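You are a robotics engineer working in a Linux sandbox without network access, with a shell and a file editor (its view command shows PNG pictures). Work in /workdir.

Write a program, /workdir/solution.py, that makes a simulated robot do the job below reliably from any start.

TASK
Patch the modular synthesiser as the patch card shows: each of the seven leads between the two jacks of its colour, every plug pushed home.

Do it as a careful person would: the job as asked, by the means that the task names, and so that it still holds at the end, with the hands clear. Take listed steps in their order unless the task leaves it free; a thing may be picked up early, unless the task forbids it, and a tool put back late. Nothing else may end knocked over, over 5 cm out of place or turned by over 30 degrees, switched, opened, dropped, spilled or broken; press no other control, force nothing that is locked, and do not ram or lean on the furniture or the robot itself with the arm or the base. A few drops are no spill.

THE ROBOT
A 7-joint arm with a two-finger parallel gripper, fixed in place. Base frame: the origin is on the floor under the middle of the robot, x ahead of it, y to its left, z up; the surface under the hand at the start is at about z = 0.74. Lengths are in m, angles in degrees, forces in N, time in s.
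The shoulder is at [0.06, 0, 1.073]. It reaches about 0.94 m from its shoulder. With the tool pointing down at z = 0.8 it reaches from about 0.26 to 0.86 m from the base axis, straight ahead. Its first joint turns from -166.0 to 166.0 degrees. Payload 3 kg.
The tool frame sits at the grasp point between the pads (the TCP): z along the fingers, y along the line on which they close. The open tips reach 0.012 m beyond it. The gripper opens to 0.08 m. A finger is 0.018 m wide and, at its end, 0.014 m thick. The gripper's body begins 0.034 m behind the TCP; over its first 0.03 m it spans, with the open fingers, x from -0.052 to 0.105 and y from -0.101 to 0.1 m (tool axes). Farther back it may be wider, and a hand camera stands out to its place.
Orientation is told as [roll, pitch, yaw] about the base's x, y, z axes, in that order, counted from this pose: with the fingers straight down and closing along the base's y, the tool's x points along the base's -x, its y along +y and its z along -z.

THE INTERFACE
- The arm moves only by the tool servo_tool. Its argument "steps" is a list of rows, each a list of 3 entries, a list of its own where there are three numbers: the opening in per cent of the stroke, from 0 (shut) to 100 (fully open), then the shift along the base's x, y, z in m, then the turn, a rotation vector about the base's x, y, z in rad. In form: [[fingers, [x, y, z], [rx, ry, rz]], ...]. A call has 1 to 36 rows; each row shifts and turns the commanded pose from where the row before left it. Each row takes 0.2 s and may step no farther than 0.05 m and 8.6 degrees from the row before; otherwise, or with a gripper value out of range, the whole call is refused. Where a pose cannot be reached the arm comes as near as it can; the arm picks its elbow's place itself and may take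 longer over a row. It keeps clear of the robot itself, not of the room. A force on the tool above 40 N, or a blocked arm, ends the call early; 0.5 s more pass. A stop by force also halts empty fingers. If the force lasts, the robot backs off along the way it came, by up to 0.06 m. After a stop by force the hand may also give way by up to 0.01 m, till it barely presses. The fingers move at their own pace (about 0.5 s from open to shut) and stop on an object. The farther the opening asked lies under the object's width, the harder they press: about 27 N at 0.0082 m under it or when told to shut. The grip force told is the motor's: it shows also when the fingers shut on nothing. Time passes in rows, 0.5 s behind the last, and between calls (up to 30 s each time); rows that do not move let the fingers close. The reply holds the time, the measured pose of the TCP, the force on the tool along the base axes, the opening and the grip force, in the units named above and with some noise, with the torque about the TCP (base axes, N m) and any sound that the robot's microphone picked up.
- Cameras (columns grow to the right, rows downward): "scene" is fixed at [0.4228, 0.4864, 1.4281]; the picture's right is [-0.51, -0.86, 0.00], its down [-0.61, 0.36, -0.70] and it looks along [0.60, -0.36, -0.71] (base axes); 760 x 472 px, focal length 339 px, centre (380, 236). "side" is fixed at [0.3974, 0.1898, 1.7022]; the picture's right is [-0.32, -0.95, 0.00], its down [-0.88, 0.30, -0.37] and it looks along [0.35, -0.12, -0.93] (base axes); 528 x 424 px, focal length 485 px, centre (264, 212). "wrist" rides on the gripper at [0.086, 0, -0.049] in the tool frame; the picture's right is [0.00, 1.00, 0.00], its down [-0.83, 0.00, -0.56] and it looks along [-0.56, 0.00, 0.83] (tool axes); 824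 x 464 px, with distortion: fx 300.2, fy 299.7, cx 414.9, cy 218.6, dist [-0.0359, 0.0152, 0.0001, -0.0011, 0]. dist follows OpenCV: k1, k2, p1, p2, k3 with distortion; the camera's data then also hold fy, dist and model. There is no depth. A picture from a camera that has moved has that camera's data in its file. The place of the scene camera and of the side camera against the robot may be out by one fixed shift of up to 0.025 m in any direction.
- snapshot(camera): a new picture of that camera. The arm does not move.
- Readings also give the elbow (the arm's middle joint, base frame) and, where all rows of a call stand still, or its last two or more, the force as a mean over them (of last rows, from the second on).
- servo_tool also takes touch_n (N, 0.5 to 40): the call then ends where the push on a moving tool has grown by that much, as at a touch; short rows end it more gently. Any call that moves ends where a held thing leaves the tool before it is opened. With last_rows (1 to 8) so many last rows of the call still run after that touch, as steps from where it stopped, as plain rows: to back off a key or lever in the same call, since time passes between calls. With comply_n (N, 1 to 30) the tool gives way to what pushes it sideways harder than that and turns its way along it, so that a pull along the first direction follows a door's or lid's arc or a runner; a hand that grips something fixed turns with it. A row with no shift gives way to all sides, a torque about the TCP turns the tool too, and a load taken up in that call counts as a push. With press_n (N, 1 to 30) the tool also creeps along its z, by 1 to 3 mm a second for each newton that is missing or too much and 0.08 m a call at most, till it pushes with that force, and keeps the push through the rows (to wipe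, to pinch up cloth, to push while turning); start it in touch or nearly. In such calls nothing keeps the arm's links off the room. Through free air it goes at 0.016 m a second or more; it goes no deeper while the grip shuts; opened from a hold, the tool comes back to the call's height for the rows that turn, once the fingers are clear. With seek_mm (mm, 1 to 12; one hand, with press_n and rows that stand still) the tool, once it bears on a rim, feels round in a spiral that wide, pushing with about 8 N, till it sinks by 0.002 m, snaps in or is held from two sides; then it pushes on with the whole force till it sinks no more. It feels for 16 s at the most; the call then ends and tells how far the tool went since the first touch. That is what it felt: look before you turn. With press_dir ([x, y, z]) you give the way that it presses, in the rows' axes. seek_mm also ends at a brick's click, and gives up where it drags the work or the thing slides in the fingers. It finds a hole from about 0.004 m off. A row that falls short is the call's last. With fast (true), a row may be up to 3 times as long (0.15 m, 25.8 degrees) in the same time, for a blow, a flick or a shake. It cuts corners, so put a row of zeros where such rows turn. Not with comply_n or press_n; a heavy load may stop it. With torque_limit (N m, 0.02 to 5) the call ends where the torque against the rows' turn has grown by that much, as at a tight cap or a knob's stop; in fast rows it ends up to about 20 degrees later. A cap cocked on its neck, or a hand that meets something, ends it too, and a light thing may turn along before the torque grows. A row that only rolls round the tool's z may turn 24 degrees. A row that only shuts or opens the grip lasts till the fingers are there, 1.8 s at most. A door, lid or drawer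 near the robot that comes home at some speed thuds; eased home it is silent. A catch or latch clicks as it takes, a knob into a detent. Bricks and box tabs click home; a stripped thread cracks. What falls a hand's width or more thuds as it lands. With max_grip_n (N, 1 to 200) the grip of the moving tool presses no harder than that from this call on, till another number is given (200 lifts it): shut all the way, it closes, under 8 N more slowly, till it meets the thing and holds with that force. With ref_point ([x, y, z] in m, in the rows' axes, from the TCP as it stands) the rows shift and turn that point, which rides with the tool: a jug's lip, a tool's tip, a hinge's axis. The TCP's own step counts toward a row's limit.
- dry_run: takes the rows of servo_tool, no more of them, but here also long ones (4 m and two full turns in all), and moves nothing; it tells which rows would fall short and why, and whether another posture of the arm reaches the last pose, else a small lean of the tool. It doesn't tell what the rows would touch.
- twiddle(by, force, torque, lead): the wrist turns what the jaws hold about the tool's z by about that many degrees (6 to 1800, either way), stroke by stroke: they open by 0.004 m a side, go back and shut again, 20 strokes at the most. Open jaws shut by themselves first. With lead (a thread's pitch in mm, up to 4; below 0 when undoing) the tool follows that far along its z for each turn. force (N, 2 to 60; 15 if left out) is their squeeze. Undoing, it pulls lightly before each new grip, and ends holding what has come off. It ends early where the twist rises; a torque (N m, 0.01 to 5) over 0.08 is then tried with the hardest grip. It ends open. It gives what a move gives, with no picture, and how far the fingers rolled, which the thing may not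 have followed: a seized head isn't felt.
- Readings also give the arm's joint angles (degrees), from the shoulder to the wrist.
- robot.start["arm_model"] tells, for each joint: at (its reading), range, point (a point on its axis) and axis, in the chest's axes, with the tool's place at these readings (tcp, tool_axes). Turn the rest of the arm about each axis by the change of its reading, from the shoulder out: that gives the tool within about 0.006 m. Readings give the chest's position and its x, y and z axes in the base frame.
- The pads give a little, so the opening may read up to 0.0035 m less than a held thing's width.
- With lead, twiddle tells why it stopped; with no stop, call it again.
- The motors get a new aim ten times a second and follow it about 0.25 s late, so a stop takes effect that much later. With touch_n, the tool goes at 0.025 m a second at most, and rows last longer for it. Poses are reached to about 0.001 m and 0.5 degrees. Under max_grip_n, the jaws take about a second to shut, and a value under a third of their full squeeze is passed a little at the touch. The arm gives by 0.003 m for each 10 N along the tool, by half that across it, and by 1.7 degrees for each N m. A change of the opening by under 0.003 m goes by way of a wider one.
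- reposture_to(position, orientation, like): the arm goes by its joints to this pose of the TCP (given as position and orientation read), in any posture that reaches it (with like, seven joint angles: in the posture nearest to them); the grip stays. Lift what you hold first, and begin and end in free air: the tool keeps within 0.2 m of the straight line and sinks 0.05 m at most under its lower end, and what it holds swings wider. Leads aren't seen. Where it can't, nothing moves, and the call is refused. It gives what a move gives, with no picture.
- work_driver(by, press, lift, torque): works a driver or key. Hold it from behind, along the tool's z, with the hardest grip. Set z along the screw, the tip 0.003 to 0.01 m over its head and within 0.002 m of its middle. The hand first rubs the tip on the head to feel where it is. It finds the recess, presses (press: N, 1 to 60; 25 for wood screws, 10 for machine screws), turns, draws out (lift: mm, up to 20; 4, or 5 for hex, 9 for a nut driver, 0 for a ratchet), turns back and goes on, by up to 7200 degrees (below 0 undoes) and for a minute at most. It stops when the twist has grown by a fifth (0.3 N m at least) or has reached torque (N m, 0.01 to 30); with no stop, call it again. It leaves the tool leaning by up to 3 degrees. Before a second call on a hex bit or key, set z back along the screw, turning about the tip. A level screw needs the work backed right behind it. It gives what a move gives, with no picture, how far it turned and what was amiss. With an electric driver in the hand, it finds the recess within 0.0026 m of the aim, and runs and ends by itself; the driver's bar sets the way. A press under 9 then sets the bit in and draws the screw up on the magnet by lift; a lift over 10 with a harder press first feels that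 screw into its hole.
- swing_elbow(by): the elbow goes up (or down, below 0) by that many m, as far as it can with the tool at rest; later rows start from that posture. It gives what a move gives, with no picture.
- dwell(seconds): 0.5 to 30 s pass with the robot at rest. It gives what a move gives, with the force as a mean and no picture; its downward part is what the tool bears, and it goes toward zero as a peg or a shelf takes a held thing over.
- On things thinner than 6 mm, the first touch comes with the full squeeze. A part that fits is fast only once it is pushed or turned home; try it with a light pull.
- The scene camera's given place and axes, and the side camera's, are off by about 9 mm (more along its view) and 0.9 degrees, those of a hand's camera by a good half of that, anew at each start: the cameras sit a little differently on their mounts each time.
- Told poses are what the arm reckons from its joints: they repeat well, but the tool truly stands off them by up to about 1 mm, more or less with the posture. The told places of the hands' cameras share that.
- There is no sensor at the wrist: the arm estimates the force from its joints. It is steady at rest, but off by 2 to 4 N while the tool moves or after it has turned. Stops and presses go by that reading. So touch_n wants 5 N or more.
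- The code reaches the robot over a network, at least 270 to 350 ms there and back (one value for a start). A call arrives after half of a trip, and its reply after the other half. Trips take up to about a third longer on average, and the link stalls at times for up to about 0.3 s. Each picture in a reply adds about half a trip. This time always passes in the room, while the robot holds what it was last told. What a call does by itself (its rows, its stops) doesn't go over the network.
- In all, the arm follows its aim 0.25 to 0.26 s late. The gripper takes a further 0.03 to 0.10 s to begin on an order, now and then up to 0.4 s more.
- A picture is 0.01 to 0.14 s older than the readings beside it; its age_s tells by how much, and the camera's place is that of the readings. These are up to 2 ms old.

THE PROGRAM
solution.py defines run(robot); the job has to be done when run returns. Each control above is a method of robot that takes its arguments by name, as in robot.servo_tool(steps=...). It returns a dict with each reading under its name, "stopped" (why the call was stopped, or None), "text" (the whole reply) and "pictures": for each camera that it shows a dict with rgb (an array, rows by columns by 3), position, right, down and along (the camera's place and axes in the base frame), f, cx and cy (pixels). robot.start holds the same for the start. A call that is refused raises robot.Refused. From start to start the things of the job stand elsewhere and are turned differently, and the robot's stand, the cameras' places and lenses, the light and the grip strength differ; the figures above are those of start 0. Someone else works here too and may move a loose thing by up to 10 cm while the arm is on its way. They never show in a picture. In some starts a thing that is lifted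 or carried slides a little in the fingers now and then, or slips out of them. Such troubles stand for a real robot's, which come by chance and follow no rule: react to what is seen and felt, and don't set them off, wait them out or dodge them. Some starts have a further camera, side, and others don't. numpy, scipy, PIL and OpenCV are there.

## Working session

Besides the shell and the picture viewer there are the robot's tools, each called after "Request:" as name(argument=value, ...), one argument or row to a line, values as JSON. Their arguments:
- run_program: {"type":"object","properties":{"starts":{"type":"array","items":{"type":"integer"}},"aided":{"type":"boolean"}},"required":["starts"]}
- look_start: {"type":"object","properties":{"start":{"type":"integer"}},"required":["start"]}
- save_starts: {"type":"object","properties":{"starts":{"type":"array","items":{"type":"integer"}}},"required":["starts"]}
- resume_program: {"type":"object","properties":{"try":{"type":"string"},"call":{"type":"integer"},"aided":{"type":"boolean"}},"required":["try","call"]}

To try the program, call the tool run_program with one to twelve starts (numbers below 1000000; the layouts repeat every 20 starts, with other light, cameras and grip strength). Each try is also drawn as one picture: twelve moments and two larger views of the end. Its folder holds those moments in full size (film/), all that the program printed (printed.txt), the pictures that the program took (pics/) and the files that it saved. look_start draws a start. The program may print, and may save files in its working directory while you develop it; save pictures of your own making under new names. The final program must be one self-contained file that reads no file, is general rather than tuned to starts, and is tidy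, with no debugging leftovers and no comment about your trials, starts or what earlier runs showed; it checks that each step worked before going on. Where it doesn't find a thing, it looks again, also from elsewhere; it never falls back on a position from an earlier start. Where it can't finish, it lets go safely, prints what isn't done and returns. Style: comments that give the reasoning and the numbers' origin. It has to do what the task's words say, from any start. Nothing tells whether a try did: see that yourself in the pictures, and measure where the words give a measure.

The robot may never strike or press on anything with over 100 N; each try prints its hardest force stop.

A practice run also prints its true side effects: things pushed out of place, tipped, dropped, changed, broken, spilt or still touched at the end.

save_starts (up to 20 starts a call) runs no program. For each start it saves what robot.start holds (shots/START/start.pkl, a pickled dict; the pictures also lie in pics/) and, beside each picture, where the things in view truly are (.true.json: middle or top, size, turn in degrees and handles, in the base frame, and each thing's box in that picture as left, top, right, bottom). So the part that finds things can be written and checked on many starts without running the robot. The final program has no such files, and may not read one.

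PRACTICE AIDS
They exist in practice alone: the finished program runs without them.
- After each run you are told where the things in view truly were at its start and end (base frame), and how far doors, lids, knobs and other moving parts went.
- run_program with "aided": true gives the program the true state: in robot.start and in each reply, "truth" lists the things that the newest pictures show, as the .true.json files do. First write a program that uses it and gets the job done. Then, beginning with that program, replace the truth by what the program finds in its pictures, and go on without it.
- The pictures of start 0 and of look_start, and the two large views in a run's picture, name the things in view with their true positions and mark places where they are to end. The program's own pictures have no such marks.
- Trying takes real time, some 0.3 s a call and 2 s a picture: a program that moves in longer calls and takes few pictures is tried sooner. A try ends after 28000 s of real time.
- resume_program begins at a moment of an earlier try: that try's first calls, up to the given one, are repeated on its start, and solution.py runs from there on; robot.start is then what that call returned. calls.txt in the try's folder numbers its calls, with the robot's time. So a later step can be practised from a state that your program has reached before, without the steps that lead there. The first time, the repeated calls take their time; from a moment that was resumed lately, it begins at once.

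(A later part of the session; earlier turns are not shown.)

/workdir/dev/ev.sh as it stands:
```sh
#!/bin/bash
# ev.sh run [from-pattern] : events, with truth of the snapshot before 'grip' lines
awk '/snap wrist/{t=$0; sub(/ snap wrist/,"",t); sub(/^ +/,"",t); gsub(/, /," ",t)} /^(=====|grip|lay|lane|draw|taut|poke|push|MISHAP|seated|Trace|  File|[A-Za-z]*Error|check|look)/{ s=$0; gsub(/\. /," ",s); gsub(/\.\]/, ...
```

Request:
run_program(
  starts=[0,1,2,3,4,5,6,8,9,19],
  aided=true,
)

```text
start 0: the program ran to its end; ended at 1812 s after 1050 calls; force stops 0; side effects: none; picture: runs/020_start0/film.png
truly, at the start (base frame, m): red modular lead middle [0.846, 0.308, 0.743]; red patch plug middle [0.843, 0.2, 0.745], turned 166.0 degrees; red patch plug middle [0.884, 0.207, 0.745], turned 171.0 degrees; blue modular lead middle [0.76, 0.362, 0.743]; blue patch plug middle [0.731, 0.257, 0.745], turned 5.0 degrees; blue patch plug middle [0.772, 0.254, 0.745], turned 155.0 degrees; pink modular lead middle [0.652, 0.361, 0.743]; pink patch plug middle [0.61, 0.261, 0.745], turned -1.0 degrees; pink patch plug middle [0.651, 0.253, 0.745], turned 148.0 degrees; yellow modular lead middle [0.504, 0.237, 0.743]; yellow patch plug middle [0.448, 0.144, 0.745], turned -10.0 degrees; yellow patch plug middle [0.487, 0.129, 0.745], turned 45.0 degrees; green modular lead middle [0.798, -0.346, 0.743]; green patch plug middle [0.772, -0.241, 0.745], turned 170.0 degrees; green patch plug middle [0.814, -0.239, 0.745], turned 28.0 degrees; orange modular lead middle [0.695, -0.343, 0.743]
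truly, at the end (base frame, m): red modular lead middle [0.696, 0.121, 0.825]; red patch plug middle [0.625, 0.153, 0.802], turned -150.0 degrees; red patch plug middle [0.683, 0.051, 0.801], turned -16.0 degrees; blue modular lead middle [0.696, -0.023, 0.823]; blue patch plug middle [0.65, 0.044, 0.801], turned -161.0 degrees; blue patch plug middle [0.696, -0.003, 0.801], turned 2.0 degrees; pink modular lead middle [0.754, -0.088, 0.853]; pink patch plug middle [0.727, -0.139, 0.801], turned -174.0 degrees; pink patch plug middle [0.681, -0.093, 0.801], turned -154.0 degrees; yellow modular lead middle [0.711, 0.094, 0.84]; yellow patch plug middle [0.637, 0.098, 0.802], turned -144.0 degrees; yellow patch plug middle [0.689, 0.024, 0.801], turned -88.0 degrees; green modular lead middle [0.717, 0.045, 0.851]; green patch plug middle [0.644, 0.071, 0.801], turned 29.0 degrees; green patch plug middle [0.702, -0.03, 0.801], turned 0.0 degrees; orange modular lead middle [0.699, 0.043, 0.86]
MISHAP red no steady grip
MISHAP red no steady grip
MISHAP red no steady grip
MISHAP red no steady grip
MISHAP red the fingers did not get the lead alone
MISHAP yellow the plug did not go into its jack
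MISHAP blue the plug did not go into its jack
MISHAP green the plug did not go into its jack
MISHAP orange the plug did not go into its jack
seated 14
END wall 2442 calls 1050

start 1: the program ran to its end; ended at 1149 s after 631 calls; force stops 0; side effects: none; picture: runs/020_start1/film.png
truly, at the start (base frame, m): red modular lead middle [0.862, 0.247, 0.743]; red patch plug middle [0.841, 0.141, 0.745], turned 157.0 degrees; red patch plug middle [0.883, 0.14, 0.745], turned 161.0 degrees; blue modular lead middle [0.694, 0.293, 0.743]; blue patch plug middle [0.708, 0.186, 0.745], turned 29.0 degrees; blue patch plug middle [0.748, 0.199, 0.745], turned 178.0 degrees; pink modular lead middle [0.558, 0.207, 0.743]; pink patch plug middle [0.547, 0.102, 0.745], turned 14.0 degrees; pink patch plug middle [0.583, 0.1, 0.745], turned 173.0 degrees; yellow modular lead middle [0.487, 0.216, 0.743]; yellow patch plug middle [0.445, 0.115, 0.745], turned 10.0 degrees; yellow patch plug middle [0.484, 0.108, 0.745], turned 29.0 degrees; green modular lead middle [0.728, -0.425, 0.744]; green patch plug middle [0.754, -0.309, 0.745], turned 80.0 degrees; green patch plug middle [0.793, -0.35, 0.745], turned -16.0 degrees; orange modular lead middle [0.701, -0.459, 0.743]
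truly, at the end (base frame, m): red modular lead middle [0.721, 0.034, 0.857]; red patch plug middle [0.683, 0.083, 0.801], turned -145.0 degrees; red patch plug middle [0.713, -0.03, 0.801], turned -133.0 degrees; blue modular lead middle [0.749, -0.037, 0.845]; blue patch plug middle [0.711, -0.086, 0.801], turned 178.0 degrees; pink modular lead middle [0.649, -0.198, 0.88]; pink patch plug middle [0.674, -0.169, 0.801], turned -163.0 degrees; pink patch plug middle [0.706, -0.226, 0.801], turned 33.0 degrees; yellow modular lead middle [0.746, -0.018, 0.821]; yellow patch plug middle [0.681, 0.027, 0.802], turned -177.0 degrees; yellow patch plug middle [0.712, -0.058, 0.802], turned 36.0 degrees; green modular lead middle [0.746, -0.049, 0.854]; green patch plug middle [0.68, -0.001, 0.802], turned -5.0 degrees; green patch plug middle [0.71, -0.114, 0.801], turned 1.0 degrees; orange modular lead middle [0.722, -0.039, 0.862]; orange patch plug middle [0.709, -0.142, 0.801], turned 146.0 degrees
MISHAP blue the plug did not go into its jack
MISHAP orange no steady grip
MISHAP pink the plug has slid between the pads
seated 14
END wall 1602 calls 631

start 2: the program ran to its end; ended at 1254 s after 762 calls; force stops 0; side effects: none; picture: runs/020_start2/film.png
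truly, at the start (base frame, m): red modular lead middle [0.76, 0.265, 0.743]; red patch plug middle [0.734, 0.16, 0.745], turned 154.0 degrees; red patch plug middle [0.776, 0.157, 0.745], turned 158.0 degrees; blue modular lead middle [0.647, 0.258, 0.743]; blue patch plug middle [0.652, 0.15, 0.745], turned 24.0 degrees; blue patch plug middle [0.693, 0.16, 0.745], turned 174.0 degrees; pink modular lead middle [0.513, 0.215, 0.743]; pink patch plug middle [0.473, 0.115, 0.745], turned -1.0 degrees; pink patch plug middle [0.514, 0.107, 0.745], turned 149.0 degrees; yellow modular lead middle [0.374, 0.202, 0.743]; yellow patch plug middle [0.383, 0.094, 0.745], turned 26.0 degrees; yellow patch plug middle [0.424, 0.105, 0.745], turned 80.0 degrees; green modular lead middle [0.731, -0.474, 0.743]; green patch plug middle [0.702, -0.37, 0.745], turned 171.0 degrees; green patch plug middle [0.744, -0.367, 0.745], turned 29.0 degrees; orange modular lead middle [0.634, -0.453, 0.743]
truly, at the end (base frame, m): red modular lead middle [0.663, 0.026, 0.834]; red patch plug middle [0.646, -0.047, 0.801], turned 158.0 degrees; red patch plug middle [0.591, 0.056, 0.801], turned -154.0 degrees; blue modular lead middle [0.659, -0.126, 0.823]; blue patch plug middle [0.612, -0.053, 0.801], turned -148.0 degrees; blue patch plug middle [0.656, -0.102, 0.801], turned 8.0 degrees; pink modular lead middle [0.693, -0.25, 0.812]; pink patch plug middle [0.639, -0.191, 0.802], turned -139.0 degrees; pink patch plug middle [0.683, -0.239, 0.801], turned -9.0 degrees; yellow modular lead middle [0.675, -0.011, 0.844]; yellow patch plug middle [0.651, -0.074, 0.801], turned 141.0 degrees; yellow patch plug middle [0.602, 0.002, 0.801], turned -160.0 degrees; green modular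 lead middle [0.678, -0.055, 0.851]; green patch plug middle [0.607, -0.026, 0.801], turned 16.0 degrees; green patch plug middle [0.662, -0.129, 0.801], turned -5.0 degrees; orange modular lead middle [0.662, -0.053, 0.861]
MISHAP red the plug did not go into its jack
MISHAP yellow the plug did not go into its jack
MISHAP green the plug did not go into its jack
MISHAP orange no steady grip
MISHAP orange the arm fell short
MISHAP orange the arm fell short
MISHAP orange the arm fell short
seated 14
END wall 1898 calls 762

start 3: the program ran to its end; ended at 1257 s after 739 calls; force stops 0; side effects: none; picture: runs/020_start3/film.png
truly, at the start (base frame, m): red modular lead middle [0.747, 0.428, 0.743]; red patch plug middle [0.754, 0.32, 0.745], turned 172.0 degrees; red patch plug middle [0.795, 0.331, 0.745], turned 176.0 degrees; blue modular lead middle [0.663, 0.418, 0.743]; blue patch plug middle [0.649, 0.31, 0.745], turned 14.0 degrees; blue patch plug middle [0.691, 0.313, 0.745], turned 163.0 degrees; pink modular lead middle [0.571, 0.34, 0.743]; pink patch plug middle [0.518, 0.245, 0.745], turned -8.0 degrees; pink patch plug middle [0.558, 0.232, 0.745], turned 141.0 degrees; yellow modular lead middle [0.432, 0.279, 0.743]; yellow patch plug middle [0.394, 0.177, 0.745], turned 1.0 degrees; yellow patch plug middle [0.436, 0.171, 0.745], turned 56.0 degrees; green modular lead middle [0.724, -0.3, 0.744]; green patch plug middle [0.731, -0.191, 0.745], turned 164.0 degrees; green patch plug middle [0.771, -0.202, 0.745], turned -12.0 degrees; orange modular lead middle [0.699, -0.311, 0.744]
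truly, at the end (base frame, m): red modular lead middle [0.682, 0.177, 0.839]; red patch plug middle [0.62, 0.213, 0.801], turned -137.0 degrees; red patch plug middle [0.66, 0.103, 0.801], turned -19.0 degrees; blue modular lead middle [0.638, 0.029, 0.817]; blue patch plug middle [0.626, 0.101, 0.801], turned -167.0 degrees; blue patch plug middle [0.663, 0.047, 0.801], turned -11.0 degrees; pink modular lead middle [0.683, -0.103, 0.811]; pink patch plug middle [0.634, -0.039, 0.801], turned -145.0 degrees; pink patch plug middle [0.671, -0.093, 0.801], turned 3.0 degrees; yellow modular lead middle [0.693, 0.138, 0.85]; yellow patch plug middle [0.662, 0.075, 0.801], turned 160.0 degrees; yellow patch plug middle [0.623, 0.157, 0.802], turned -165.0 degrees; green modular lead middle [0.621, 0.101, 0.821]; green patch plug middle [0.625, 0.129, 0.801], turned 11.0 degrees; green patch plug middle [0.665, 0.019, 0.802], turned -48.0 degrees; orange modular lead middle [0.597, 0.08, 0.794]
MISHAP red the plug did not go into its jack
MISHAP red the plug has slid between the pads
MISHAP blue the plug did not go into its jack
MISHAP orange the lead is not in sight, or not within reach
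MISHAP orange the lead is not in sight, or not within reach
MISHAP orange the lead is not in sight, or not within reach
MISHAP orange the lead is not in sight, or not within reach
MISHAP orange the lead is not in sight, or not within reach
MISHAP orange the lead is not in sight, or not within reach
MISEND wall 1783 calls 739

start 4: the program ran to its end; ended at 1218 s after 744 calls; force stops 1, the hardest at 40 N; side effects: none; picture: runs/020_start4/film.png
truly, at the start (base frame, m): red modular lead middle [0.808, 0.378, 0.743]; red patch plug middle [0.786, 0.271, 0.745], turned 156.0 degrees; red patch plug middle [0.828, 0.271, 0.745], turned 161.0 degrees; blue modular lead middle [0.717, 0.354, 0.743]; blue patch plug middle [0.714, 0.245, 0.745], turned 19.0 degrees; blue patch plug middle [0.755, 0.252, 0.745], turned 169.0 degrees; pink modular lead middle [0.636, 0.372, 0.743]; pink patch plug middle [0.606, 0.267, 0.745], turned 5.0 degrees; pink patch plug middle [0.648, 0.264, 0.745], turned 155.0 degrees; yellow modular lead middle [0.57, 0.386, 0.743]; yellow patch plug middle [0.533, 0.284, 0.745], turned 2.0 degrees; yellow patch plug middle [0.574, 0.278, 0.745], turned 56.0 degrees; green modular lead middle [0.792, -0.365, 0.743]; green patch plug middle [0.777, -0.258, 0.745], turned 164.0 degrees; green patch plug middle [0.819, -0.26, 0.745], turned 22.0 degrees; orange modular lead middle [0.68, -0.339, 0.743]
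truly, at the end (base frame, m): red modular lead middle [0.731, 0.114, 0.817]; red patch plug middle [0.672, 0.155, 0.801], turned -164.0 degrees; red patch plug middle [0.708, 0.044, 0.801], turned 146.0 degrees; blue modular lead middle [0.71, -0.031, 0.824]; blue patch plug middle [0.674, 0.043, 0.801], turned -152.0 degrees; blue patch plug middle [0.709, -0.012, 0.801], turned -21.0 degrees; pink modular lead middle [0.749, -0.11, 0.849]; pink patch plug middle [0.676, -0.097, 0.803], turned -148.0 degrees; pink patch plug middle [0.711, -0.152, 0.801], turned 175.0 degrees; yellow modular lead middle [0.742, 0.075, 0.841]; yellow patch plug middle [0.708, 0.016, 0.801], turned 153.0 degrees; yellow patch plug middle [0.673, 0.099, 0.801], turned -161.0 degrees; green modular lead middle [0.741, 0.029, 0.849]; green patch plug middle [0.673, 0.071, 0.802], turned 0.0 degrees; green patch plug middle [0.709, -0.04, 0.801], turned -11.0 degrees; orange modular lead middle [0.723, 0.033, 0.859]
MISHAP red the fingers came down on something
MISHAP yellow the plug did not go into its jack
MISHAP orange the plug did not go into its jack
MISHAP pink the plug did not go into its jack
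seated 14
END wall 1892 calls 744

start 5: the program ran to its end; ended at 1542 s after 813 calls; force stops 1, the hardest at 40 N; side effects: none; picture: runs/020_start5/film.png
truly, at the start (base frame, m): red modular lead middle [0.795, 0.332, 0.743]; red patch plug middle [0.746, 0.235, 0.745], turned 141.0 degrees; red patch plug middle [0.786, 0.224, 0.745], turned 145.0 degrees; blue modular lead middle [0.651, 0.314, 0.743]; blue patch plug middle [0.651, 0.205, 0.745], turned 21.0 degrees; blue patch plug middle [0.692, 0.213, 0.745], turned 171.0 degrees; pink modular lead middle [0.516, 0.248, 0.743]; pink patch plug middle [0.49, 0.143, 0.745], turned 7.0 degrees; pink patch plug middle [0.532, 0.141, 0.745], turned 157.0 degrees; yellow modular lead middle [0.409, 0.268, 0.743]; yellow patch plug middle [0.406, 0.16, 0.745], turned 20.0 degrees; yellow patch plug middle [0.447, 0.167, 0.745], turned 74.0 degrees; green modular lead middle [0.769, -0.384, 0.743]; green patch plug middle [0.739, -0.28, 0.745], turned 172.0 degrees; green patch plug middle [0.78, -0.276, 0.745], turned 30.0 degrees; orange modular lead middle [0.62, -0.398, 0.743]
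truly, at the end (base frame, m): red modular lead middle [0.672, 0.084, 0.821]; red patch plug middle [0.617, 0.127, 0.801], turned -139.0 degrees; red patch plug middle [0.642, 0.013, 0.801], turned -97.0 degrees; blue modular lead middle [0.648, -0.048, 0.821]; blue patch plug middle [0.608, 0.015, 0.801], turned -155.0 degrees; blue patch plug middle [0.638, -0.043, 0.801], turned -20.0 degrees; pink modular lead middle [0.632, -0.192, 0.812]; pink patch plug middle [0.598, -0.125, 0.801], turned -149.0 degrees; pink patch plug middle [0.627, -0.183, 0.802], turned -11.0 degrees; yellow modular lead middle [0.677, 0.032, 0.831]; yellow patch plug middle [0.612, 0.071, 0.801], turned -159.0 degrees; yellow patch plug middle [0.64, -0.015, 0.801], turned -26.0 degrees; green modular lead middle [0.624, 0.123, 0.804]; green patch plug middle [0.61, 0.043, 0.801], turned -2.0 degrees; green patch plug middle [0.502, 0.115, 0.747], turned -48.0 degrees; orange modular lead middle [0.658, 0.0, 0.856]
MISHAP red the plug did not go into its jack
MISHAP green no steady grip
MISHAP green no steady grip
MISHAP green no steady grip
MISHAP green no steady grip
MISHAP green no steady grip
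MISHAP green no steady grip
MISHAP green no steady grip
MISHAP green no steady grip
MISHAP green no steady grip
MISHAP orange the plug did not go into its jack
MISHAP pink no plug shows between the pads
MISHAP pink no plug shows between the pads
seated 13
END wall 1887 calls 813

start 6: the program ran to its end; ended at 36 s after 15 calls; force stops 0; side effects: none; picture: runs/020_start6/film.png
truly, at the start (base frame, m): red modular lead middle [0.815, 0.29, 0.743]; red patch plug middle [0.788, 0.185, 0.745], turned 153.0 degrees; red patch plug middle [0.829, 0.183, 0.745], turned 158.0 degrees; blue modular lead middle [0.736, 0.276, 0.743]; blue patch plug middle [0.7, 0.174, 0.745], turned 2.0 degrees; blue patch plug middle [0.741, 0.168, 0.745], turned 151.0 degrees; pink modular lead middle [0.573, 0.211, 0.743]; pink patch plug middle [0.528, 0.112, 0.745], turned -3.0 degrees; pink patch plug middle [0.569, 0.102, 0.745], turned 146.0 degrees; yellow modular lead middle [0.406, 0.213, 0.743]; yellow patch plug middle [0.431, 0.108, 0.745], turned 35.0 degrees; yellow patch plug middle [0.469, 0.125, 0.745], turned 89.0 degrees; green modular lead middle [0.744, -0.413, 0.745]; green patch plug middle [0.795, -0.315, 0.745], turned -38.0 degrees; green patch plug middle [0.826, -0.345, 0.745], turned -41.0 degrees; orange modular lead middle [0.721, -0.421, 0.745]
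truly, at the end (base frame, m): red modular lead middle [0.815, 0.29, 0.743]; red patch plug middle [0.829, 0.183, 0.745], turned 158.0 degrees; blue modular lead middle [0.736, 0.276, 0.743]; pink modular lead middle [0.573, 0.211, 0.743]; pink patch plug middle [0.528, 0.112, 0.745], turned -3.0 degrees; pink patch plug middle [0.569, 0.102, 0.745], turned 146.0 degrees; yellow modular lead middle [0.406, 0.213, 0.743]; yellow patch plug middle [0.431, 0.108, 0.745], turned 35.0 degrees; yellow patch plug middle [0.469, 0.125, 0.745], turned 89.0 degrees; green modular lead middle [0.744, -0.413, 0.745]; green patch plug middle [0.795, -0.315, 0.745], turned -38.0 degrees; green patch plug middle [0.826, -0.345, 0.745], turned -41.0 degrees; orange modular lead middle [0.721, -0.421, 0.745]; orange patch plug middle [0.653, -0.328, 0.745], turned -151.0 degrees; orange patch plug middle [0.7, -0.323, 0.745], turned -118.0 degrees; purple modular lead middle [0.478, -0.313, 0.743]

  File "solution.py", line 1519, in run
    _inner(_ROBOT)
    ~~~~~~^^^^^^^^
  File "solution.py", line 1468, in run
    Job(robot).run()
    ~~~~~~~~~~~~~~^^
  File "solution.py", line 1446, in run
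    self.survey()
    ~~~~~~~~~~~^^
  File "solution.py", line 1046, in survey
    self.tour_table(TABLE_STATIONS)
    ~~~~~~~~~~~~~~~^^^^^^^^^^^^^^^^
  File "solution.py", line 1039, in tour_table
    self.arm.move(self.station(*station))
    ~~~~~~~~~~~~~^^^^^^^^^^^^^^^^^^^^^^^^
  File "solution.py", line 664, in move
    raise Mishap('the arm fell short')
<run_path>.Mishap: the arm fell short

END wall 67 calls 15

start 8: the program ran to its end; ended at 1236 s after 741 calls; force stops 0; side effects: none; picture: runs/020_start8/film.png
truly, at the start (base frame, m): red modular lead middle [0.727, 0.428, 0.744]; red patch plug middle [0.694, 0.325, 0.745], turned 173.0 degrees; red patch plug middle [0.735, 0.32, 0.745], turned 175.0 degrees; blue modular lead middle [0.735, 0.358, 0.743]; blue patch plug middle [0.714, 0.251, 0.745], turned 12.0 degrees; blue patch plug middle [0.756, 0.251, 0.745], turned 124.0 degrees; pink modular lead middle [0.552, 0.225, 0.743]; pink patch plug middle [0.516, 0.12, 0.745], turned 14.0 degrees; pink patch plug middle [0.557, 0.127, 0.745], turned 180.0 degrees; yellow modular lead middle [0.552, 0.343, 0.743]; yellow patch plug middle [0.483, 0.259, 0.745], turned -16.0 degrees; yellow patch plug middle [0.52, 0.239, 0.745], turned 141.0 degrees; green modular lead middle [0.758, -0.328, 0.743]; green patch plug middle [0.769, -0.215, 0.745], turned 48.0 degrees; green patch plug middle [0.812, -0.239, 0.745], turned 155.0 degrees; orange modular lead middle [0.72, -0.331, 0.744]
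truly, at the end (base frame, m): red modular lead middle [0.72, 0.115, 0.827]; red patch plug middle [0.666, 0.178, 0.801], turned -162.0 degrees; red patch plug middle [0.68, 0.062, 0.801], turned -35.0 degrees; blue modular lead middle [0.691, 0.03, 0.821]; blue patch plug middle [0.646, 0.068, 0.801], turned -156.0 degrees; blue patch plug middle [0.651, -0.004, 0.804], turned 167.0 degrees; pink modular lead middle [0.688, -0.101, 0.846]; pink patch plug middle [0.622, -0.07, 0.802], turned -160.0 degrees; pink patch plug middle [0.645, -0.131, 0.801], turned 20.0 degrees; yellow modular lead middle [0.713, 0.095, 0.837]; yellow patch plug middle [0.656, 0.123, 0.801], turned 176.0 degrees; yellow patch plug middle [0.675, 0.034, 0.802], turned -28.0 degrees; green modular lead middle [0.707, 0.044, 0.853]; green patch plug middle [0.651, 0.095, 0.801], turned 3.0 degrees; green patch plug middle [0.665, -0.021, 0.801], turned -49.0 degrees; orange modular lead middle [0.692, 0.052, 0.858]
MISHAP yellow the plug did not go into its jack
MISHAP blue the plug did not go into its jack
MISHAP green the plug did not go into its jack
MISHAP pop
seated 14
END wall 1938 calls 741

start 9: the program ran to its end; ended at 538 s after 323 calls; force stops 0; side effects: blue patch lead a is still touched; picture: runs/020_start9/film.png
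truly, at the start (base frame, m): red modular lead middle [0.802, 0.306, 0.743]; red patch plug middle [0.79, 0.199, 0.745], turned 84.0 degrees; red patch plug middle [0.832, 0.2, 0.745], turned 172.0 degrees; blue modular lead middle [0.755, 0.399, 0.743]; blue patch plug middle [0.713, 0.296, 0.745], turned 7.0 degrees; blue patch plug middle [0.745, 0.297, 0.745], turned 71.0 degrees; pink modular lead middle [0.664, 0.358, 0.743]; pink patch plug middle [0.624, 0.257, 0.745], turned 0.0 degrees; pink patch plug middle [0.666, 0.249, 0.745], turned 149.0 degrees; yellow modular lead middle [0.487, 0.312, 0.743]; yellow patch plug middle [0.441, 0.214, 0.745], turned -3.0 degrees; yellow patch plug middle [0.482, 0.204, 0.745], turned 51.0 degrees; green modular lead middle [0.769, -0.353, 0.743]; green patch plug middle [0.746, -0.247, 0.745], turned 168.0 degrees; green patch plug middle [0.788, -0.246, 0.745], turned 25.0 degrees; orange modular lead middle [0.835, -0.251, 0.743]
truly, at the end (base frame, m): red modular lead middle [0.669, 0.138, 0.846]; red patch plug middle [0.633, 0.177, 0.802], turned -167.0 degrees; red patch plug middle [0.649, 0.061, 0.801], turned -31.0 degrees; blue modular lead middle [0.58, 0.149, 0.911]; blue patch plug middle [0.614, 0.068, 0.94], turned -86.0 degrees; blue patch plug middle [0.554, 0.144, 0.76], turned -18.0 degrees; pink modular lead middle [0.66, 0.359, 0.743]; pink patch plug middle [0.624, 0.257, 0.745], turned -1.0 degrees; pink patch plug middle [0.651, 0.253, 0.745], turned 138.0 degrees; yellow modular lead middle [0.688, 0.082, 0.847]; yellow patch plug middle [0.645, 0.033, 0.801], turned 119.0 degrees; yellow patch plug middle [0.624, 0.121, 0.802], turned -159.0 degrees; green modular lead middle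 [0.769, -0.353, 0.743]; green patch plug middle [0.746, -0.247, 0.745], turned 168.0 degrees; green patch plug middle [0.788, -0.246, 0.745], turned 25.0 degrees; orange modular lead middle [0.835, -0.251, 0.743]
recover(colour)
    ~~~~~~~~~~~~^^^^^^^^
  File "solution.py", line 1395, in recover
    arm.move(arm.pose.at_height(arm.pose.position[2] + 0.04),
    ~~~~~~~~^^^^^^^^^^^^^^^^^^^^^^^^^^^^^^^^^^^^^^^^^^^^^^^^^
             Pose(raised(plug.world([0, 0.07, 0]), height), self.panel.yaw + 50, 5),
             ^^^^^^^^^^^^^^^^^^^^^^^^^^^^^^^^^^^^^^^^^^^^^^^^^^^^^^^^^^^^^^^^^^^^^^^
             release.shifted(0.08 * UP), step=0.03)
             ^^^^^^^^^^^^^^^^^^^^^^^^^^^^^^^^^^^^^^
  File "solution.py", line 664, in move
    raise Mishap('the arm fell short')
<run_path>.Mishap: the arm fell short

MISHAP yellow the plug did not go into its jack
MISHAP blue the plug did not go into its jack
MISHAP blue the arm fell short
END wall 834 calls 323

start 19: the program ran to its end; ended at 1450 s after 789 calls; force stops 0; side effects: none; picture: runs/020_start19/film.png
truly, at the start (base frame, m): red modular lead middle [0.77, 0.269, 0.743]; red patch plug middle [0.742, 0.164, 0.745], turned 153.0 degrees; red patch plug middle [0.783, 0.161, 0.745], turned 157.0 degrees; blue modular lead middle [0.66, 0.258, 0.743]; blue patch plug middle [0.649, 0.15, 0.745], turned 15.0 degrees; blue patch plug middle [0.691, 0.154, 0.745], turned 165.0 degrees; pink modular lead middle [0.586, 0.262, 0.743]; pink patch plug middle [0.555, 0.159, 0.745], turned 4.0 degrees; pink patch plug middle [0.596, 0.154, 0.745], turned 154.0 degrees; yellow modular lead middle [0.464, 0.281, 0.743]; yellow patch plug middle [0.47, 0.173, 0.745], turned 24.0 degrees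; yellow patch plug middle [0.51, 0.183, 0.745], turned 79.0 degrees; green modular lead middle [0.717, -0.446, 0.743]; green patch plug middle [0.697, -0.34, 0.745], turned 167.0 degrees; green patch plug middle [0.739, -0.34, 0.745], turned 24.0 degrees; orange modular lead middle [0.65, -0.471, 0.743]
truly, at the end (base frame, m): red modular lead middle [0.576, 0.054, 0.831]; red patch plug middle [0.592, 0.076, 0.803], turned -155.0 degrees; red patch plug middle [0.607, -0.04, 0.801], turned -136.0 degrees; blue modular lead middle [0.641, -0.047, 0.839]; blue patch plug middle [0.573, -0.035, 0.801], turned 178.0 degrees; blue patch plug middle [0.597, -0.096, 0.802], turned -28.0 degrees; pink modular lead middle [0.619, -0.196, 0.846]; pink patch plug middle [0.574, -0.233, 0.801], turned 145.0 degrees; pink patch plug middle [0.55, -0.173, 0.801], turned -163.0 degrees; yellow modular lead middle [0.645, -0.002, 0.825]; yellow patch plug middle [0.583, 0.02, 0.801], turned 178.0 degrees; yellow patch plug middle [0.602, -0.068, 0.801], turned -115.0 degrees; green modular lead middle [0.637, -0.06, 0.849]; green patch plug middle [0.578, -0.007, 0.801], turned 4.0 degrees; green patch plug middle [0.593, -0.123, 0.801], turned -31.0 degrees; orange modular lead middle [0.624, -0.052, 0.857]
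MISHAP red the plug did not go into its jack
MISHAP red the plug has slid between the pads
MISHAP yellow the plug did not go into its jack
seated 14
END wall 1994 calls 789
```

```bash
cd /workdir; python3 dev/t11.py 020 | grep -E "FAIL|j[0-9]" | cut -c1-420
```

```text
0#143 red L45 |19,10,2<19,10,4> |18,9,0<1> p6.1j5j4j4j4 S |20,7,-4<1> |20,6,-6<3> p6.9 S 
0#297 yel L15 |23,-2,-31<25,-3,-30> |23,-2,-31<29> p1.7 |24,-1,-29<28> p0.5 |24,-0,-28<28> p2.2 |24,1,-28<28> p0.6 |23,2,-28<28> p-0.5 |24,3,-27<28> p0.4 |24,3,-28<28> p0.4 |24,4,-26<28> p-0.0 |24,5,-25<28> p0.8 |23,6,-24<28> p0.1 |24,7,-24<28> p0.9 |23,8,-24<28> FAIL 
0#374 yel L30 |22,4,-10<23,4,-9> |22,3,-16<15> p3.7j2 S 
0#401 blu L15 |25,-3,-31<27,-5,-31> |26,-3,-30<30> p1.7 |26,-1,-28<26> p-0.1 |26,-1,-27<26> p2.0 |26,1,-23<24> p0.1 |27,2,-22<24> p0.9 |27,3,-22<25> p0.9 |26,3,-23<26> p-0.1 |26,4,-23<26> p0.6 |26,4,-24<27> p1.0 |26,5,-22<28> p1.5 |26,6,-22<29> p1.6 |26,8,-20<29> FAIL 
0#586 gre L15 |23,-2,-30<22,-3,-30> |23,-2,-30<29> p2.2 |22,-0,-28<28> p-0.0 |22,0,-28<29> p2.1 |22,1,-28<28> p0.2 |22,2,-26<28> p-0.1 |23,2,-26<28> p1.2 |23,3,-26<28> p0.2 |23,4,-25<28> p0.3 |23,5,-24<28> p0.6 |22,6,-24<28> p0.5 |23,7,-24<28> p1.2 |23,8,-23<29> FAIL 
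0#777 ora L15 |23,-2,-32 |22,-2,-34 p1.1 |unseen p0.5 |unseen p-1.8 |24,-0,-30 p0.8 |unseen p0.4 |unseen p2.1 |unseen p0.3 |unseen p-0.0 |unseen p-0.4 |unseen p-0.1 |unseen p-0.1 |unseen FAIL 
0#881 pur L45 |20,11,0 |18,10,-2 p6.9j3 S 
0#957 pin L45 |22,10,1<22,10,-0> |21,10,-0<3> p6.1j3 S |21,7,-4<3> |21,7,-4<2> p7.1 S 
0#1026 pin L30 |23,5,-6<23,4,-7> |22,5,-8<5> p5.5j2 S
1#192 blu L15 |22,-3,-30<23,-4,-30> |22,-2,-30<30> p1.6 |22,-2,-29<29> p0.2 |22,-1,-28<29> p1.6 |22,-0,-28<28> p0.1 |22,0,-27<28> p0.3 |22,1,-27<28> p0.7 |22,2,-26<28> p0.6 |22,2,-26<28> p-0.3 |22,3,-24<28> p1.2 |22,3,-26<29> p0.4 |23,5,-22<28> p1.2 |23,7,-20<28> FAIL 
19#37 red L15 |22,-2,-30<23,-3,-30> |22,-2,-30<30> p1.1 |22,-1,-29<30> p-0.1 |22,-0,-29<30> p2.0 |22,0,-28<29> p-0.1 |22,1,-27<29> p-0.1 |23,2,-27<29> p0.3 |23,2,-26<29> p0.8 |22,4,-24<29> p0.0 |22,4,-24<29> p0.4 |22,5,-24<29> p0.4 |22,5,-26<29> p-0.0 |23,6,-22<29> FAIL 
19#146 red L15 |24,-2,-30<23,-3,-30> |23,-1,-30<31> p0.1 |23,-1,-31<31> p-0.1 |23,-0,-30<32> p0.8 |23,1,-28<31> p0.1 |23,2,-29<32> p0.1 |23,3,-28<32> p0.4 |23,4,-26<32> p0.4 |24,5,-26<32> p0.7 |24,7,-22<32> p2.7j8j5j3j-2j-7 |9,15,-1<73> |11,16,3<73> 
19#251 yel L15 |22,-2,-30<23,-2,-30> |22,-1,-32<32> p1.1 |22,-1,-32<32> p-0.3 |22,0,-30<32> p1.9 |22,1,-29<30> p0.0 |22,2,-28<31> p-0.3 |22,2,-28<30> p0.4 |23,5,-24<31> p1.0 |22,4,-28<31> p-0.2 |22,5,-26<30> p0.1 |22,6,-26<31> p-0.1 |22,7,-26<31> p0.0 |22,7,-25<31> FAIL 
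19#766 pin L30 |23,5,-4<22,5,-5> |21,4,-6<4> p6.2j3 S
2#39 red L15 |22,-2,-31<22,-3,-31> |22,-0,-30<30> p1.7 |21,1,-30<30> p0.2 |21,2,-29<30> p1.7 |21,2,-28<31> p0.5 |21,3,-28<31> p0.1 |21,3,-30<31> p0.0 |21,4,-27<30> p1.0 |21,6,-26<31> p0.5 |21,6,-28<31> p0.4 |20,6,-27<31> p-0.2 |20,7,-26<31> p-0.3 |20,7,-26<31> FAIL 
2#146 red L30 |25,4,-16<25,2,-18> |24,4,-18<17> p1.0 |25,4,-17<17> p0.3 |24,4,-18<18> p3.2j2 S 
2#207 yel L15 |24,-3,-26<25,-3,-26> |24,-2,-26<26> p2.2 |24,-2,-26<24> p0.5 |23,-0,-24<24> p2.4 |24,-0,-24<24> p0.1 |24,1,-24<24> p-0.2 |24,1,-22<24> p0.5 |24,2,-23<24> p0.7 |24,2,-22<24> p0.0 |24,3,-21<24> p0.9 |24,4,-20<24> p0.2 |24,5,-20<24> p1.8 |24,6,-19<24> FAIL 
2#361 gre L15 |23,-2,-30<24,-3,-31> |24,-2,-31<31> p1.5 |23,-1,-30<31> p0.1 |23,-1,-30<31> p2.0 |24,0,-29<30> p0.1 |24,1,-28<30> p0.3 |23,2,-27<30> p-0.2 |24,3,-27<30> p1.2 |24,4,-26<30> p1.1 |24,5,-26<30> p0.7 |24,5,-26<31> p0.9 |24,7,-24<31> p1.6 |24,8,-23<31> FAIL 
2#514 gre L45 |20,10,0<19,10,-1> |19,9,-4<2> p0.5 |unseen<0> p6.5j5 S 
3#37 red L15 |22,-1,-30<22,-3,-31> |22,-1,-30<31> p0.6 |21,0,-29<30> p0.0 |20,2,-28<30> p-0.3 |21,2,-28<31> p-0.5 |21,3,-27<31> p0.1 |21,4,-26<30> p0.6 |21,4,-26<31> p0.7 |21,6,-26<31> p0.2 |21,7,-24<30> p0.7 |21,8,-22<31> p1.0 |21,9,-22<31> p0.7 |21,10,-22<31> FAIL 
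3#277 blu L15 |22,-1,-30<23,-2,-30> |21,0,-30<30> p0.3 |21,1,-29<30> p-0.6 |21,2,-29<30> p1.0 |21,3,-27<30> p-0.1 |21,3,-28<30> p-0.7 |21,4,-28<30> p-0.3 |21,4,-27<30> p-0.6 |21,5,-28<30> p-0.6 |21,6,-27<30> p-0.5 |21,7,-26<30> p-0.6 |20,8,-24<30> p-0.8 |22,9,-21<30> FAIL 
3#406 gre L45 |20,10,0<20,10,-0> |19,10,-2<1> p6.0j3 S 
3#602 pur L45 |20,10,0 |20,10,-2 p5.9j6j4j4j3j3 |14,10,-4 |19,10,0 p6.7j5j4j3j3j3 |12,11,3 |19,11,2 p0.4 |19,10,0 p0.6 |19,10,-0 p6.4j4j3 S 
3#663 pur L30 |22,5,-4 |21,4,-6 p6.6j4j4 S 
3#690 pin L30 |26,4,-15<26,3,-16> |25,4,-17<16> p3.5j2 S 
4#132 red L45 |19,10,16<18,11,16> |18,10,16<1> p5.9j4 S 
4#159 yel L15 |22,-1,-30<22,-2,-30> |22,-0,-30<30> p1.9 |22,0,-29<29> p0.5 |22,1,-28<29> p2.2 |22,2,-26<28> p0.9 |23,3,-24<28> p0.8 |22,4,-25<28> p1.1 |23,5,-25<30> p1.4 |23,6,-24<30> p1.6 |23,7,-24<30> p1.5 |23,9,-21<30> p2.2 |23,9,-22<30> p1.8 |23,11,-20<31> FAIL 
4#238 yel L45 |20,10,0<20,10,-1> |20,9,-3<1> p1.5 |20,9,-3<0> p7.1j2 S 
4#269 yel L30 |26,4,-16<26,3,-16> |25,5,-16<15> p2.8j5j5j5j5j4 |26,13,4<5> RS 
4#305 blu L30 |24,5,-14<22,6,-15> |unseen<14> p4.5j1 S 
4#332 blu L15 |23,-2,-13<24,-3,-14> |24,-3,-16<14> p4.1j4j4j2 S 
4#362 gre L30 |24,5,-16<24,5,-16> |23,5,-17<16> p3.3j3 S 
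4#442 ora L15 |23,-1,-30 |23,-0,-30 p1.1 |23,0,-30 p-0.1 |23,1,-29 p2.0 |23,2,-28 p0.0 |23,3,-28 p0.3 |23,4,-26 p0.7 |23,4,-26 p0.4 |23,6,-24 p0.8 |unseen p0.6 |23,7,-24 p0.9 |unseen p0.9 |23,8,-22 FAIL 
4#596 pin L15 |24,-2,-29<23,-1,-30> |22,-1,-28<29> p0.2 |23,-0,-27<29> p0.4 |23,-0,-29<29> p1.9 |23,0,-28<29> p0.0 |23,1,-26<29> p0.4 |23,2,-26<29> p0.6 |23,2,-26<29> p0.2 |23,3,-25<29> p0.2 |24,4,-24<29> p1.3 |24,5,-24<29> p0.6 |24,7,-18<29> p1.8 |23,6,-22<29> FAIL 
5#39 red L15 |22,-2,-30<23,-3,-31> |22,-1,-29<30> p0.1 |22,-0,-29<30> p-0.2 |22,0,-28<30> p0.9 |22,1,-28<31> p0.1 |22,2,-28<31> p0.3 |22,3,-26<31> p-0.0 |22,4,-26<31> p0.3 |22,5,-24<31> p0.3 |22,6,-24<30> p0.6 |22,7,-24<31> p0.5 |22,8,-23<31> p0.7 |22,9,-22<31> FAIL 
5#198 yel L30 |23,4,-14<23,3,-16> |22,4,-16<15> p1.1 |22,5,-14<12> p-0.3 |23,6,-13<13> p4.0j3 S 
5#262 blu L30 |25,4,-16<25,1,-17> |25,4,-16<17> p1.2 |25,4,-17<16> p0.2 |25,5,-16<17> p3.6j3 S 
5#299 blu L30 |24,4,-15<24,5,-15> |24,3,-14<15> p4.4j2 S 
5#560 ora L15 |25,-3,-26 |23,-2,-28 p0.4 |23,-2,-28 p0.1 |23,-1,-28 p-0.5 |23,-1,-28 p-0.1 |23,1,-26 p-0.2 |24,2,-23 p0.8 |23,3,-22 p0.9 |24,6,-18 p1.7 |23,6,-18 p0.9 |23,7,-19 p0.7 |23,7,-22 p0.6 |23,8,-22 FAIL 
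5#637 ora L30 |22,5,-8 |20,4,-10 p3.8j5 S 
5#764 pin L45 |20,10,4<19,10,1> |19,10,2<6> p7.0j5 S 
5#790 pin L30 |20,5,-8<19,5,-9> |20,5,-7<8> p5.7j4 S
8#110 yel L30 |25,4,-16<24,3,-16> |24,4,-17<16> p3.5j3 S 
8#137 yel L15 |22,-1,-30<22,-2,-30> |21,0,-30<30> p0.3 |22,1,-29<30> p-0.1 |22,2,-28<29> p0.6 |22,2,-28<30> p-0.4 |22,4,-26<30> p0.2 |22,5,-26<30> p-0.0 |22,6,-24<30> p0.6 |22,7,-23<30> p0.3 |22,8,-23<30> p0.6 |22,9,-22<30> p1.1 |22,10,-22<30> p1.2 |22,11,-20<30> FAIL 
8#265 blu L15 |25,-3,-31<24,-4,-33> |24,-2,-32<32> p1.1 |24,-0,-30<32> p-0.3 |24,0,-30<32> p0.5 |24,1,-30<32> p-0.1 |24,2,-28<32> p0.5 |24,3,-28<32> p0.4 |25,3,-28<32> p1.1 |24,5,-26<32> p0.9 |24,6,-26<33> p1.0 |24,8,-24<32> p0.7 |24,8,-24<33> p0.7 |24,10,-23<33> FAIL 
8#370 gre L45 |20,10,0<20,10,-0> |20,10,-2<1> p7.3j2 S 
8#396 gre L15 |24,-3,-33<23,-6,-34> |23,-1,-32<33> p0.1 |23,0,-30<34> p-0.2 |23,1,-30<34> p0.1 |23,2,-30<33> p0.4 |23,3,-28<34> p0.3 |24,4,-28<34> p0.8 |23,5,-26<34> p1.1 |24,6,-26<34> p1.1 |24,8,-24<34> p1.3 |24,9,-24<34> p1.7 |24,10,-22<34> p1.5 |24,11,-22<34> FAIL 
8#644 pin L45 |19,10,2<17,11,0> |17,10,-2<1> p1.5 |17,9,-4<1> p6.0 S |21,8,-2<1> |20,8,0<1> p6.8j5 S 
9#132 yel L15 |23,-2,-23<24,-3,-24> |22,-2,-26<25> p1.2 |24,-2,-24<24> p-0.4 |23,-1,-24<23> p1.6 |24,0,-20<23> p-0.3 |24,0,-21<22> p-0.6 |24,1,-21<23> p-0.6 |24,1,-20<22> p-0.4 |24,2,-20<23> p-0.2 |24,3,-19<23> p0.9 |24,3,-18<23> p0.1 |24,5,-14<23> p0.5 |24,5,-17<23> FAIL 
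9#234 blu L15 |22,-2,-30<21,-2,-30> |22,-1,-29<30> p0.4 |22,0,-28<30> p-0.2 |22,0,-29<30> p0.6 |22,1,-28<30> p-0.2 |22,2,-29<30> p-1.1 |22,2,-29<30> p-0.8 |22,3,-28<30> p-1.0 |22,4,-27<30> p-0.7 |22,4,-27<30> p-0.1 |21,5,-28<30> p-1.5 |21,6,-26<30> p-1.0 |21,8,-24<30> FAIL 
```

```bash
cd /workdir; dev/ev.sh 020_start0 | head -36 | cut -c1-130; echo; dev/ev.sh 020_start5 "===== green 7" | head -24 | cut -c1-130; tail -22 runs/020_start6/log.txt | grep "#1[45]" | cut -c1-420
```

```text
===== red 0
grip red barrel [-153 180 -45] [-58 -15 0] 7.5 | #29 [-150 179 -45] t90 [-148 221 -45] t90
grip red barrel [-148 180 -45] [-91 0 10] 6.2 | #32 [-150 179 -45] t90 [-148 221 -45] t90
grip red barrel [-149 180 -45] [-59 -15 0] 7.6 | #35 [-150 179 -45] t90 [-148 221 -45] t90
grip red barrel [-148 180 -45] [-91 0 10] 6.2 | #38 [-150 179 -45] t90 [-148 221 -45] t90
grip red barrel [-150 180 -45] [-59 -15 0] 7.6 | #41 [-150 179 -45] t90 [-148 221 -45] t90
MISHAP red no steady grip | #44 [-150 179 -45] t90 [-148 221 -45] t90
===== red 0
grip red barrel [-153 180 -45] [-58 -15 0] 7.7 | #51 [-150 179 -45] t90 [-148 221 -45] t90
grip red barrel [-148 180 -45] [-91 0 10] 6.2 | #54 [-150 179 -45] t90 [-148 221 -45] t90
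grip red barrel [-150 180 -45] [-59 -15 0] 7.6 | #57 [-150 179 -45] t90 [-148 221 -45] t90
grip red barrel [-148 181 -45] [-92 0 10] 6.3 | #60 [-150 179 -45] t90 [-148 221 -45] t90
grip red barrel [-149 180 -45] [-59 -15 0] 7.5 | #63 [-150 179 -45] t90 [-148 221 -45] t90
MISHAP red no steady grip | #66 [-150 179 -45] t90 [-148 221 -45] t90
===== red 0
grip red barrel [-154 180 -45] [-59 -15 0] 7.6 | #73 [-150 179 -45] t90 [-148 221 -45] t90
grip red barrel [-148 181 -45] [-92 0 10] 6.3 | #76 [-150 179 -45] t90 [-148 221 -45] t90
grip red barrel [-150 180 -45] [-59 -15 0] 7.6 | #79 [-150 179 -45] t90 [-148 221 -45] t90
grip red barrel [-148 180 -45] [-91 0 10] 6.2 | #82 [-150 179 -45] t90 [-148 221 -45] t90
grip red barrel [-150 180 -45] [-59 -15 0] 7.6 | #85 [-150 179 -45] t90 [-148 221 -45] t90
MISHAP red no steady grip | #88 [-150 179 -45] t90 [-148 221 -45] t90
===== red 0
grip red barrel [-153 180 -45] [-58 -15 0] 7.6 | #95 [-150 179 -45] t90 [-148 221 -45] t90
grip red barrel [-148 181 -45] [-92 0 10] 6.3 | #98 [-150 179 -45] t90 [-148 221 -45] t90
grip red barrel [-149 180 -45] [-59 -15 0] 7.6 | #101 [-150 179 -45] t90 [-148 221 -45] t90
grip red barrel [-148 180 -45] [-91 0 10] 6.2 | #104 [-150 179 -45] t90 [-148 221 -45] t90
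grip red barrel [-149 180 -45] [-59 -15 0] 7.5 | #107 [-150 179 -45] t90 [-148 221 -45] t90
MISHAP red no steady grip | #110 [-150 179 -45] t90 [-148 221 -45] t90
===== red 0
grip red barrel [-153 180 -45] [ 87 0 -10] 6.3 | #117 [-150 179 -45] t90 [-148 221 -45] t90
lay [ 120 -300 -46] 75 0.4
===== red 0
grip red ready [ 123 -300 -45] [78 45 0] 0.4 | #135 [123 -301 -44] t87 [-204 -207 -46] t90
lane [ -28 -223 -46] 35
poke 0 0 6.1 3 0 | #149 [-154 -44 53] t1 [-107 -115 -35] t54
push 0 - 4.7 13 0.3

===== green 7
grip green ready [-262 114 -45] [182 15 0] 3.3 | #344 [-70 -43 10] t1 [-141 -154 -39] t63
grip green cable [-163 -110 -46] [ 3 -15 0] 7.5 | #347 [-70 -43 10] t1 [-141 -154 -39] t63
grip green cable [-146 -99 -46] [186 30 0] 8.5 | #350 [-70 -43 10] t1 [-141 -154 -39] t63
grip green cable [-155 -118 -46] [ 0 -15 0] 7.0 | #353 [-70 -43 10] t1 [-141 -154 -39] t63
grip green cable [-249 58 -45] [23 15 0] 7.6 | #356 [-70 -43 10] t1 [-141 -154 -39] t63
MISHAP green no steady grip | #359 [-70 -43 10] t1 [-141 -154 -39] t63
===== green 7
grip green cable [-164 -108 -46] [ 3 -15 0] 7.6 | #364 [-70 -43 10] t1 [-141 -154 -39] t63
grip green cable [-263 108 -45] [1 0 0] 7.8 | #367 [-70 -43 10] t1 [-141 -154 -39] t63
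grip green cable [-145 -98 -46] [-14 -15 0] 8.1 | #370 [-70 -43 10] t1 [-141 -154 -39] t63
grip green cable [-141 -102 -46] [ 2 -15 0] 7.2 | #373 [-70 -43 10] t1 [-141 -154 -39] t63
grip green cable [-152 -99 -46] [191 30 0] 8.5 | #376 [-70 -43 10] t1 [-141 -154 -39] t63
MISHAP green no steady grip | #379 [-70 -43 10] t1 [-141 -154 -39] t63
===== green 7
grip green ready [-263 112 -45] [184 15 0] 3.3 | #384 [-70 -43 10] t1 [-141 -154 -39] t63
grip green cable [-163 -110 -46] [ 3 -15 0] 7.5 | #387 [-70 -43 10] t1 [-141 -154 -39] t63
grip green cable [-249 57 -45] [24 15 0] 7.8 | #390 [-70 -43 10] t1 [-141 -154 -39] t63
grip green cable [-145 -98 -46] [-14 -15 0] 7.8 | #393 [-70 -43 10] t1 [-141 -154 -39] t63
grip green cable [-140 -98 -46] [182 30 0] 8.4 | #396 [-70 -43 10] t1 [-141 -154 -39] t63
MISHAP green no steady grip | #399 [-70 -43 10] t1 [-141 -154 -39] t63
===== green 7
grip green cable [-162 -112 -46] [ 3 -15 0] 7.4 | #404 [-70 -43 10] t1 [-141 -154 -39] t63
grip green cable [-262 109 -45] [0 0 0] 7.8 | #407 [-70 -43 10] t1 [-141 -154 -39] t63
   #14 servo[7] t=32.9 w=65 p=[0.5318, -0.1264, 0.9948] o=[-0.1, 20.1, 12.2] f=[-2.0, -1.0, 0.9] g=0.0175 q=[-10, 5, -2, 121, -8, 72, -20] e=[0.17, -0.02, 1.38]  
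   #15 servo[8] t=35.5 w=67 p=[0.7216, -0.3376, 1.0289] o=[0.0, 11.8, -12.7] f=[2.2, -0.1, 1.7] g=0.0175 q=[-24, 61, -7, 28, 3, 103, -15] e=[0.34, -0.14, 1.16]  ['out of reach, approached as far as the arm can: row 7 (row 7: the arm is stretched; short by 0.018 m and 1.0 degrees)']
```

```bash
cd /workdir; grep -B2 "fell short$" runs/020_start2/log.txt | grep -v "^--" | cut -c1-400;  tail -32 runs/020_start9/log.txt | grep -B12 Traceback | cut -c1-400; dev/ev.sh 020_start3 "===== orange" | head -22 | cut -c1-130
```

```text
===== orange 8
   #545 servo[8] t=877.0 w=1354 p=[0.6941, -0.366, 1.036] o=[0.0, 10.7, -17.4] f=[2.0, -0.7, -1.9] g=0.0178 q=[-31, 72, 24, 6, -26, 113, -12] e=[0.36, -0.14, 1.1]  ['out of reach, approached as far as the arm can: row 1 (row 1: joint 4 at its end (1 is at the shoulder); short by 0.024 m and 2.0 degrees)']
MISHAP orange the arm fell short
===== orange 8
   #547 servo[8] t=879.4 w=1355 p=[0.6936, -0.3649, 1.0358] o=[0.2, 11.2, -17.3] f=[1.9, -0.9, -2.0] g=0.0178 q=[-31, 72, 28, 6, -30, 113, -11] e=[0.36, -0.13, 1.1]  ['out of reach, approached as far as the arm can: row 1 (row 1: joint 4 at its end (1 is at the shoulder); short by 0.04 m and 3.0 degrees)']
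MISHAP orange the arm fell short
===== orange 8
   #549 servo[8] t=881.8 w=1357 p=[0.6931, -0.3644, 1.0359] o=[0.2, 11.3, -16.8] f=[1.1, -0.4, -2.6] g=0.0178 q=[-31, 72, 34, 6, -35, 114, -12] e=[0.36, -0.13, 1.1]  ['out of reach, approached as far as the arm can: row 1 (row 1: joint 4 at its end (1 is at the shoulder); short by 0.039 m and 3.0 degrees)']
MISHAP orange the arm fell short
    self.come_down(jack, end, self.over(jack_point(jack), 28 * MM, self.plug_yaw(jack)))
    ~~~~~~~~~~~~~~^^^^^^^^^^^^^^^^^^^^^^^^^^^^^^^^^^^^^^^^^^^^^^^^^^^^^^^^^^^^^^^^^^^^^^
  File "solution.py", line 1305, in come_down
    arm.move(way[0], self.over(jack_point(jack), 0.12, bearing(arm.pose.position - SHOULDER) + aside))
    ~~~~~~~~^^^^^^^^^^^^^^^^^^^^^^^^^^^^^^^^^^^^^^^^^^^^^^^^^^^^^^^^^^^^^^^^^^^^^^^^^^^^^^^^^^^^^^^^^^
  File "solution.py", line 664, in move
    raise Mishap('the arm fell short')
<run_path>.Mishap: the arm fell short

During handling of the above exception, another exception occurred:

Traceback (most recent call last):
===== orange 8
grip orange cable [426 3 -45] [-44 0 0] 8.0 | #447 
look orange
MISHAP orange the lead is not in sight, or not within reach | #462 
===== orange 8
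look orange
MISHAP orange the lead is not in sight, or not within reach | #476 
===== orange 8
look orange
MISHAP orange the lead is not in sight, or not within reach | #490 
===== orange 8
look orange
MISHAP orange the lead is not in sight, or not within reach | #504 
===== orange 8
look orange
MISHAP orange the lead is not in sight, or not within reach | #518 
===== orange 8
look orange
MISHAP orange the lead is not in sight, or not within reach | #532 
===== orange 8
look orange
MISHAP orange the lead is not in sight, or not within reach | #546 
```

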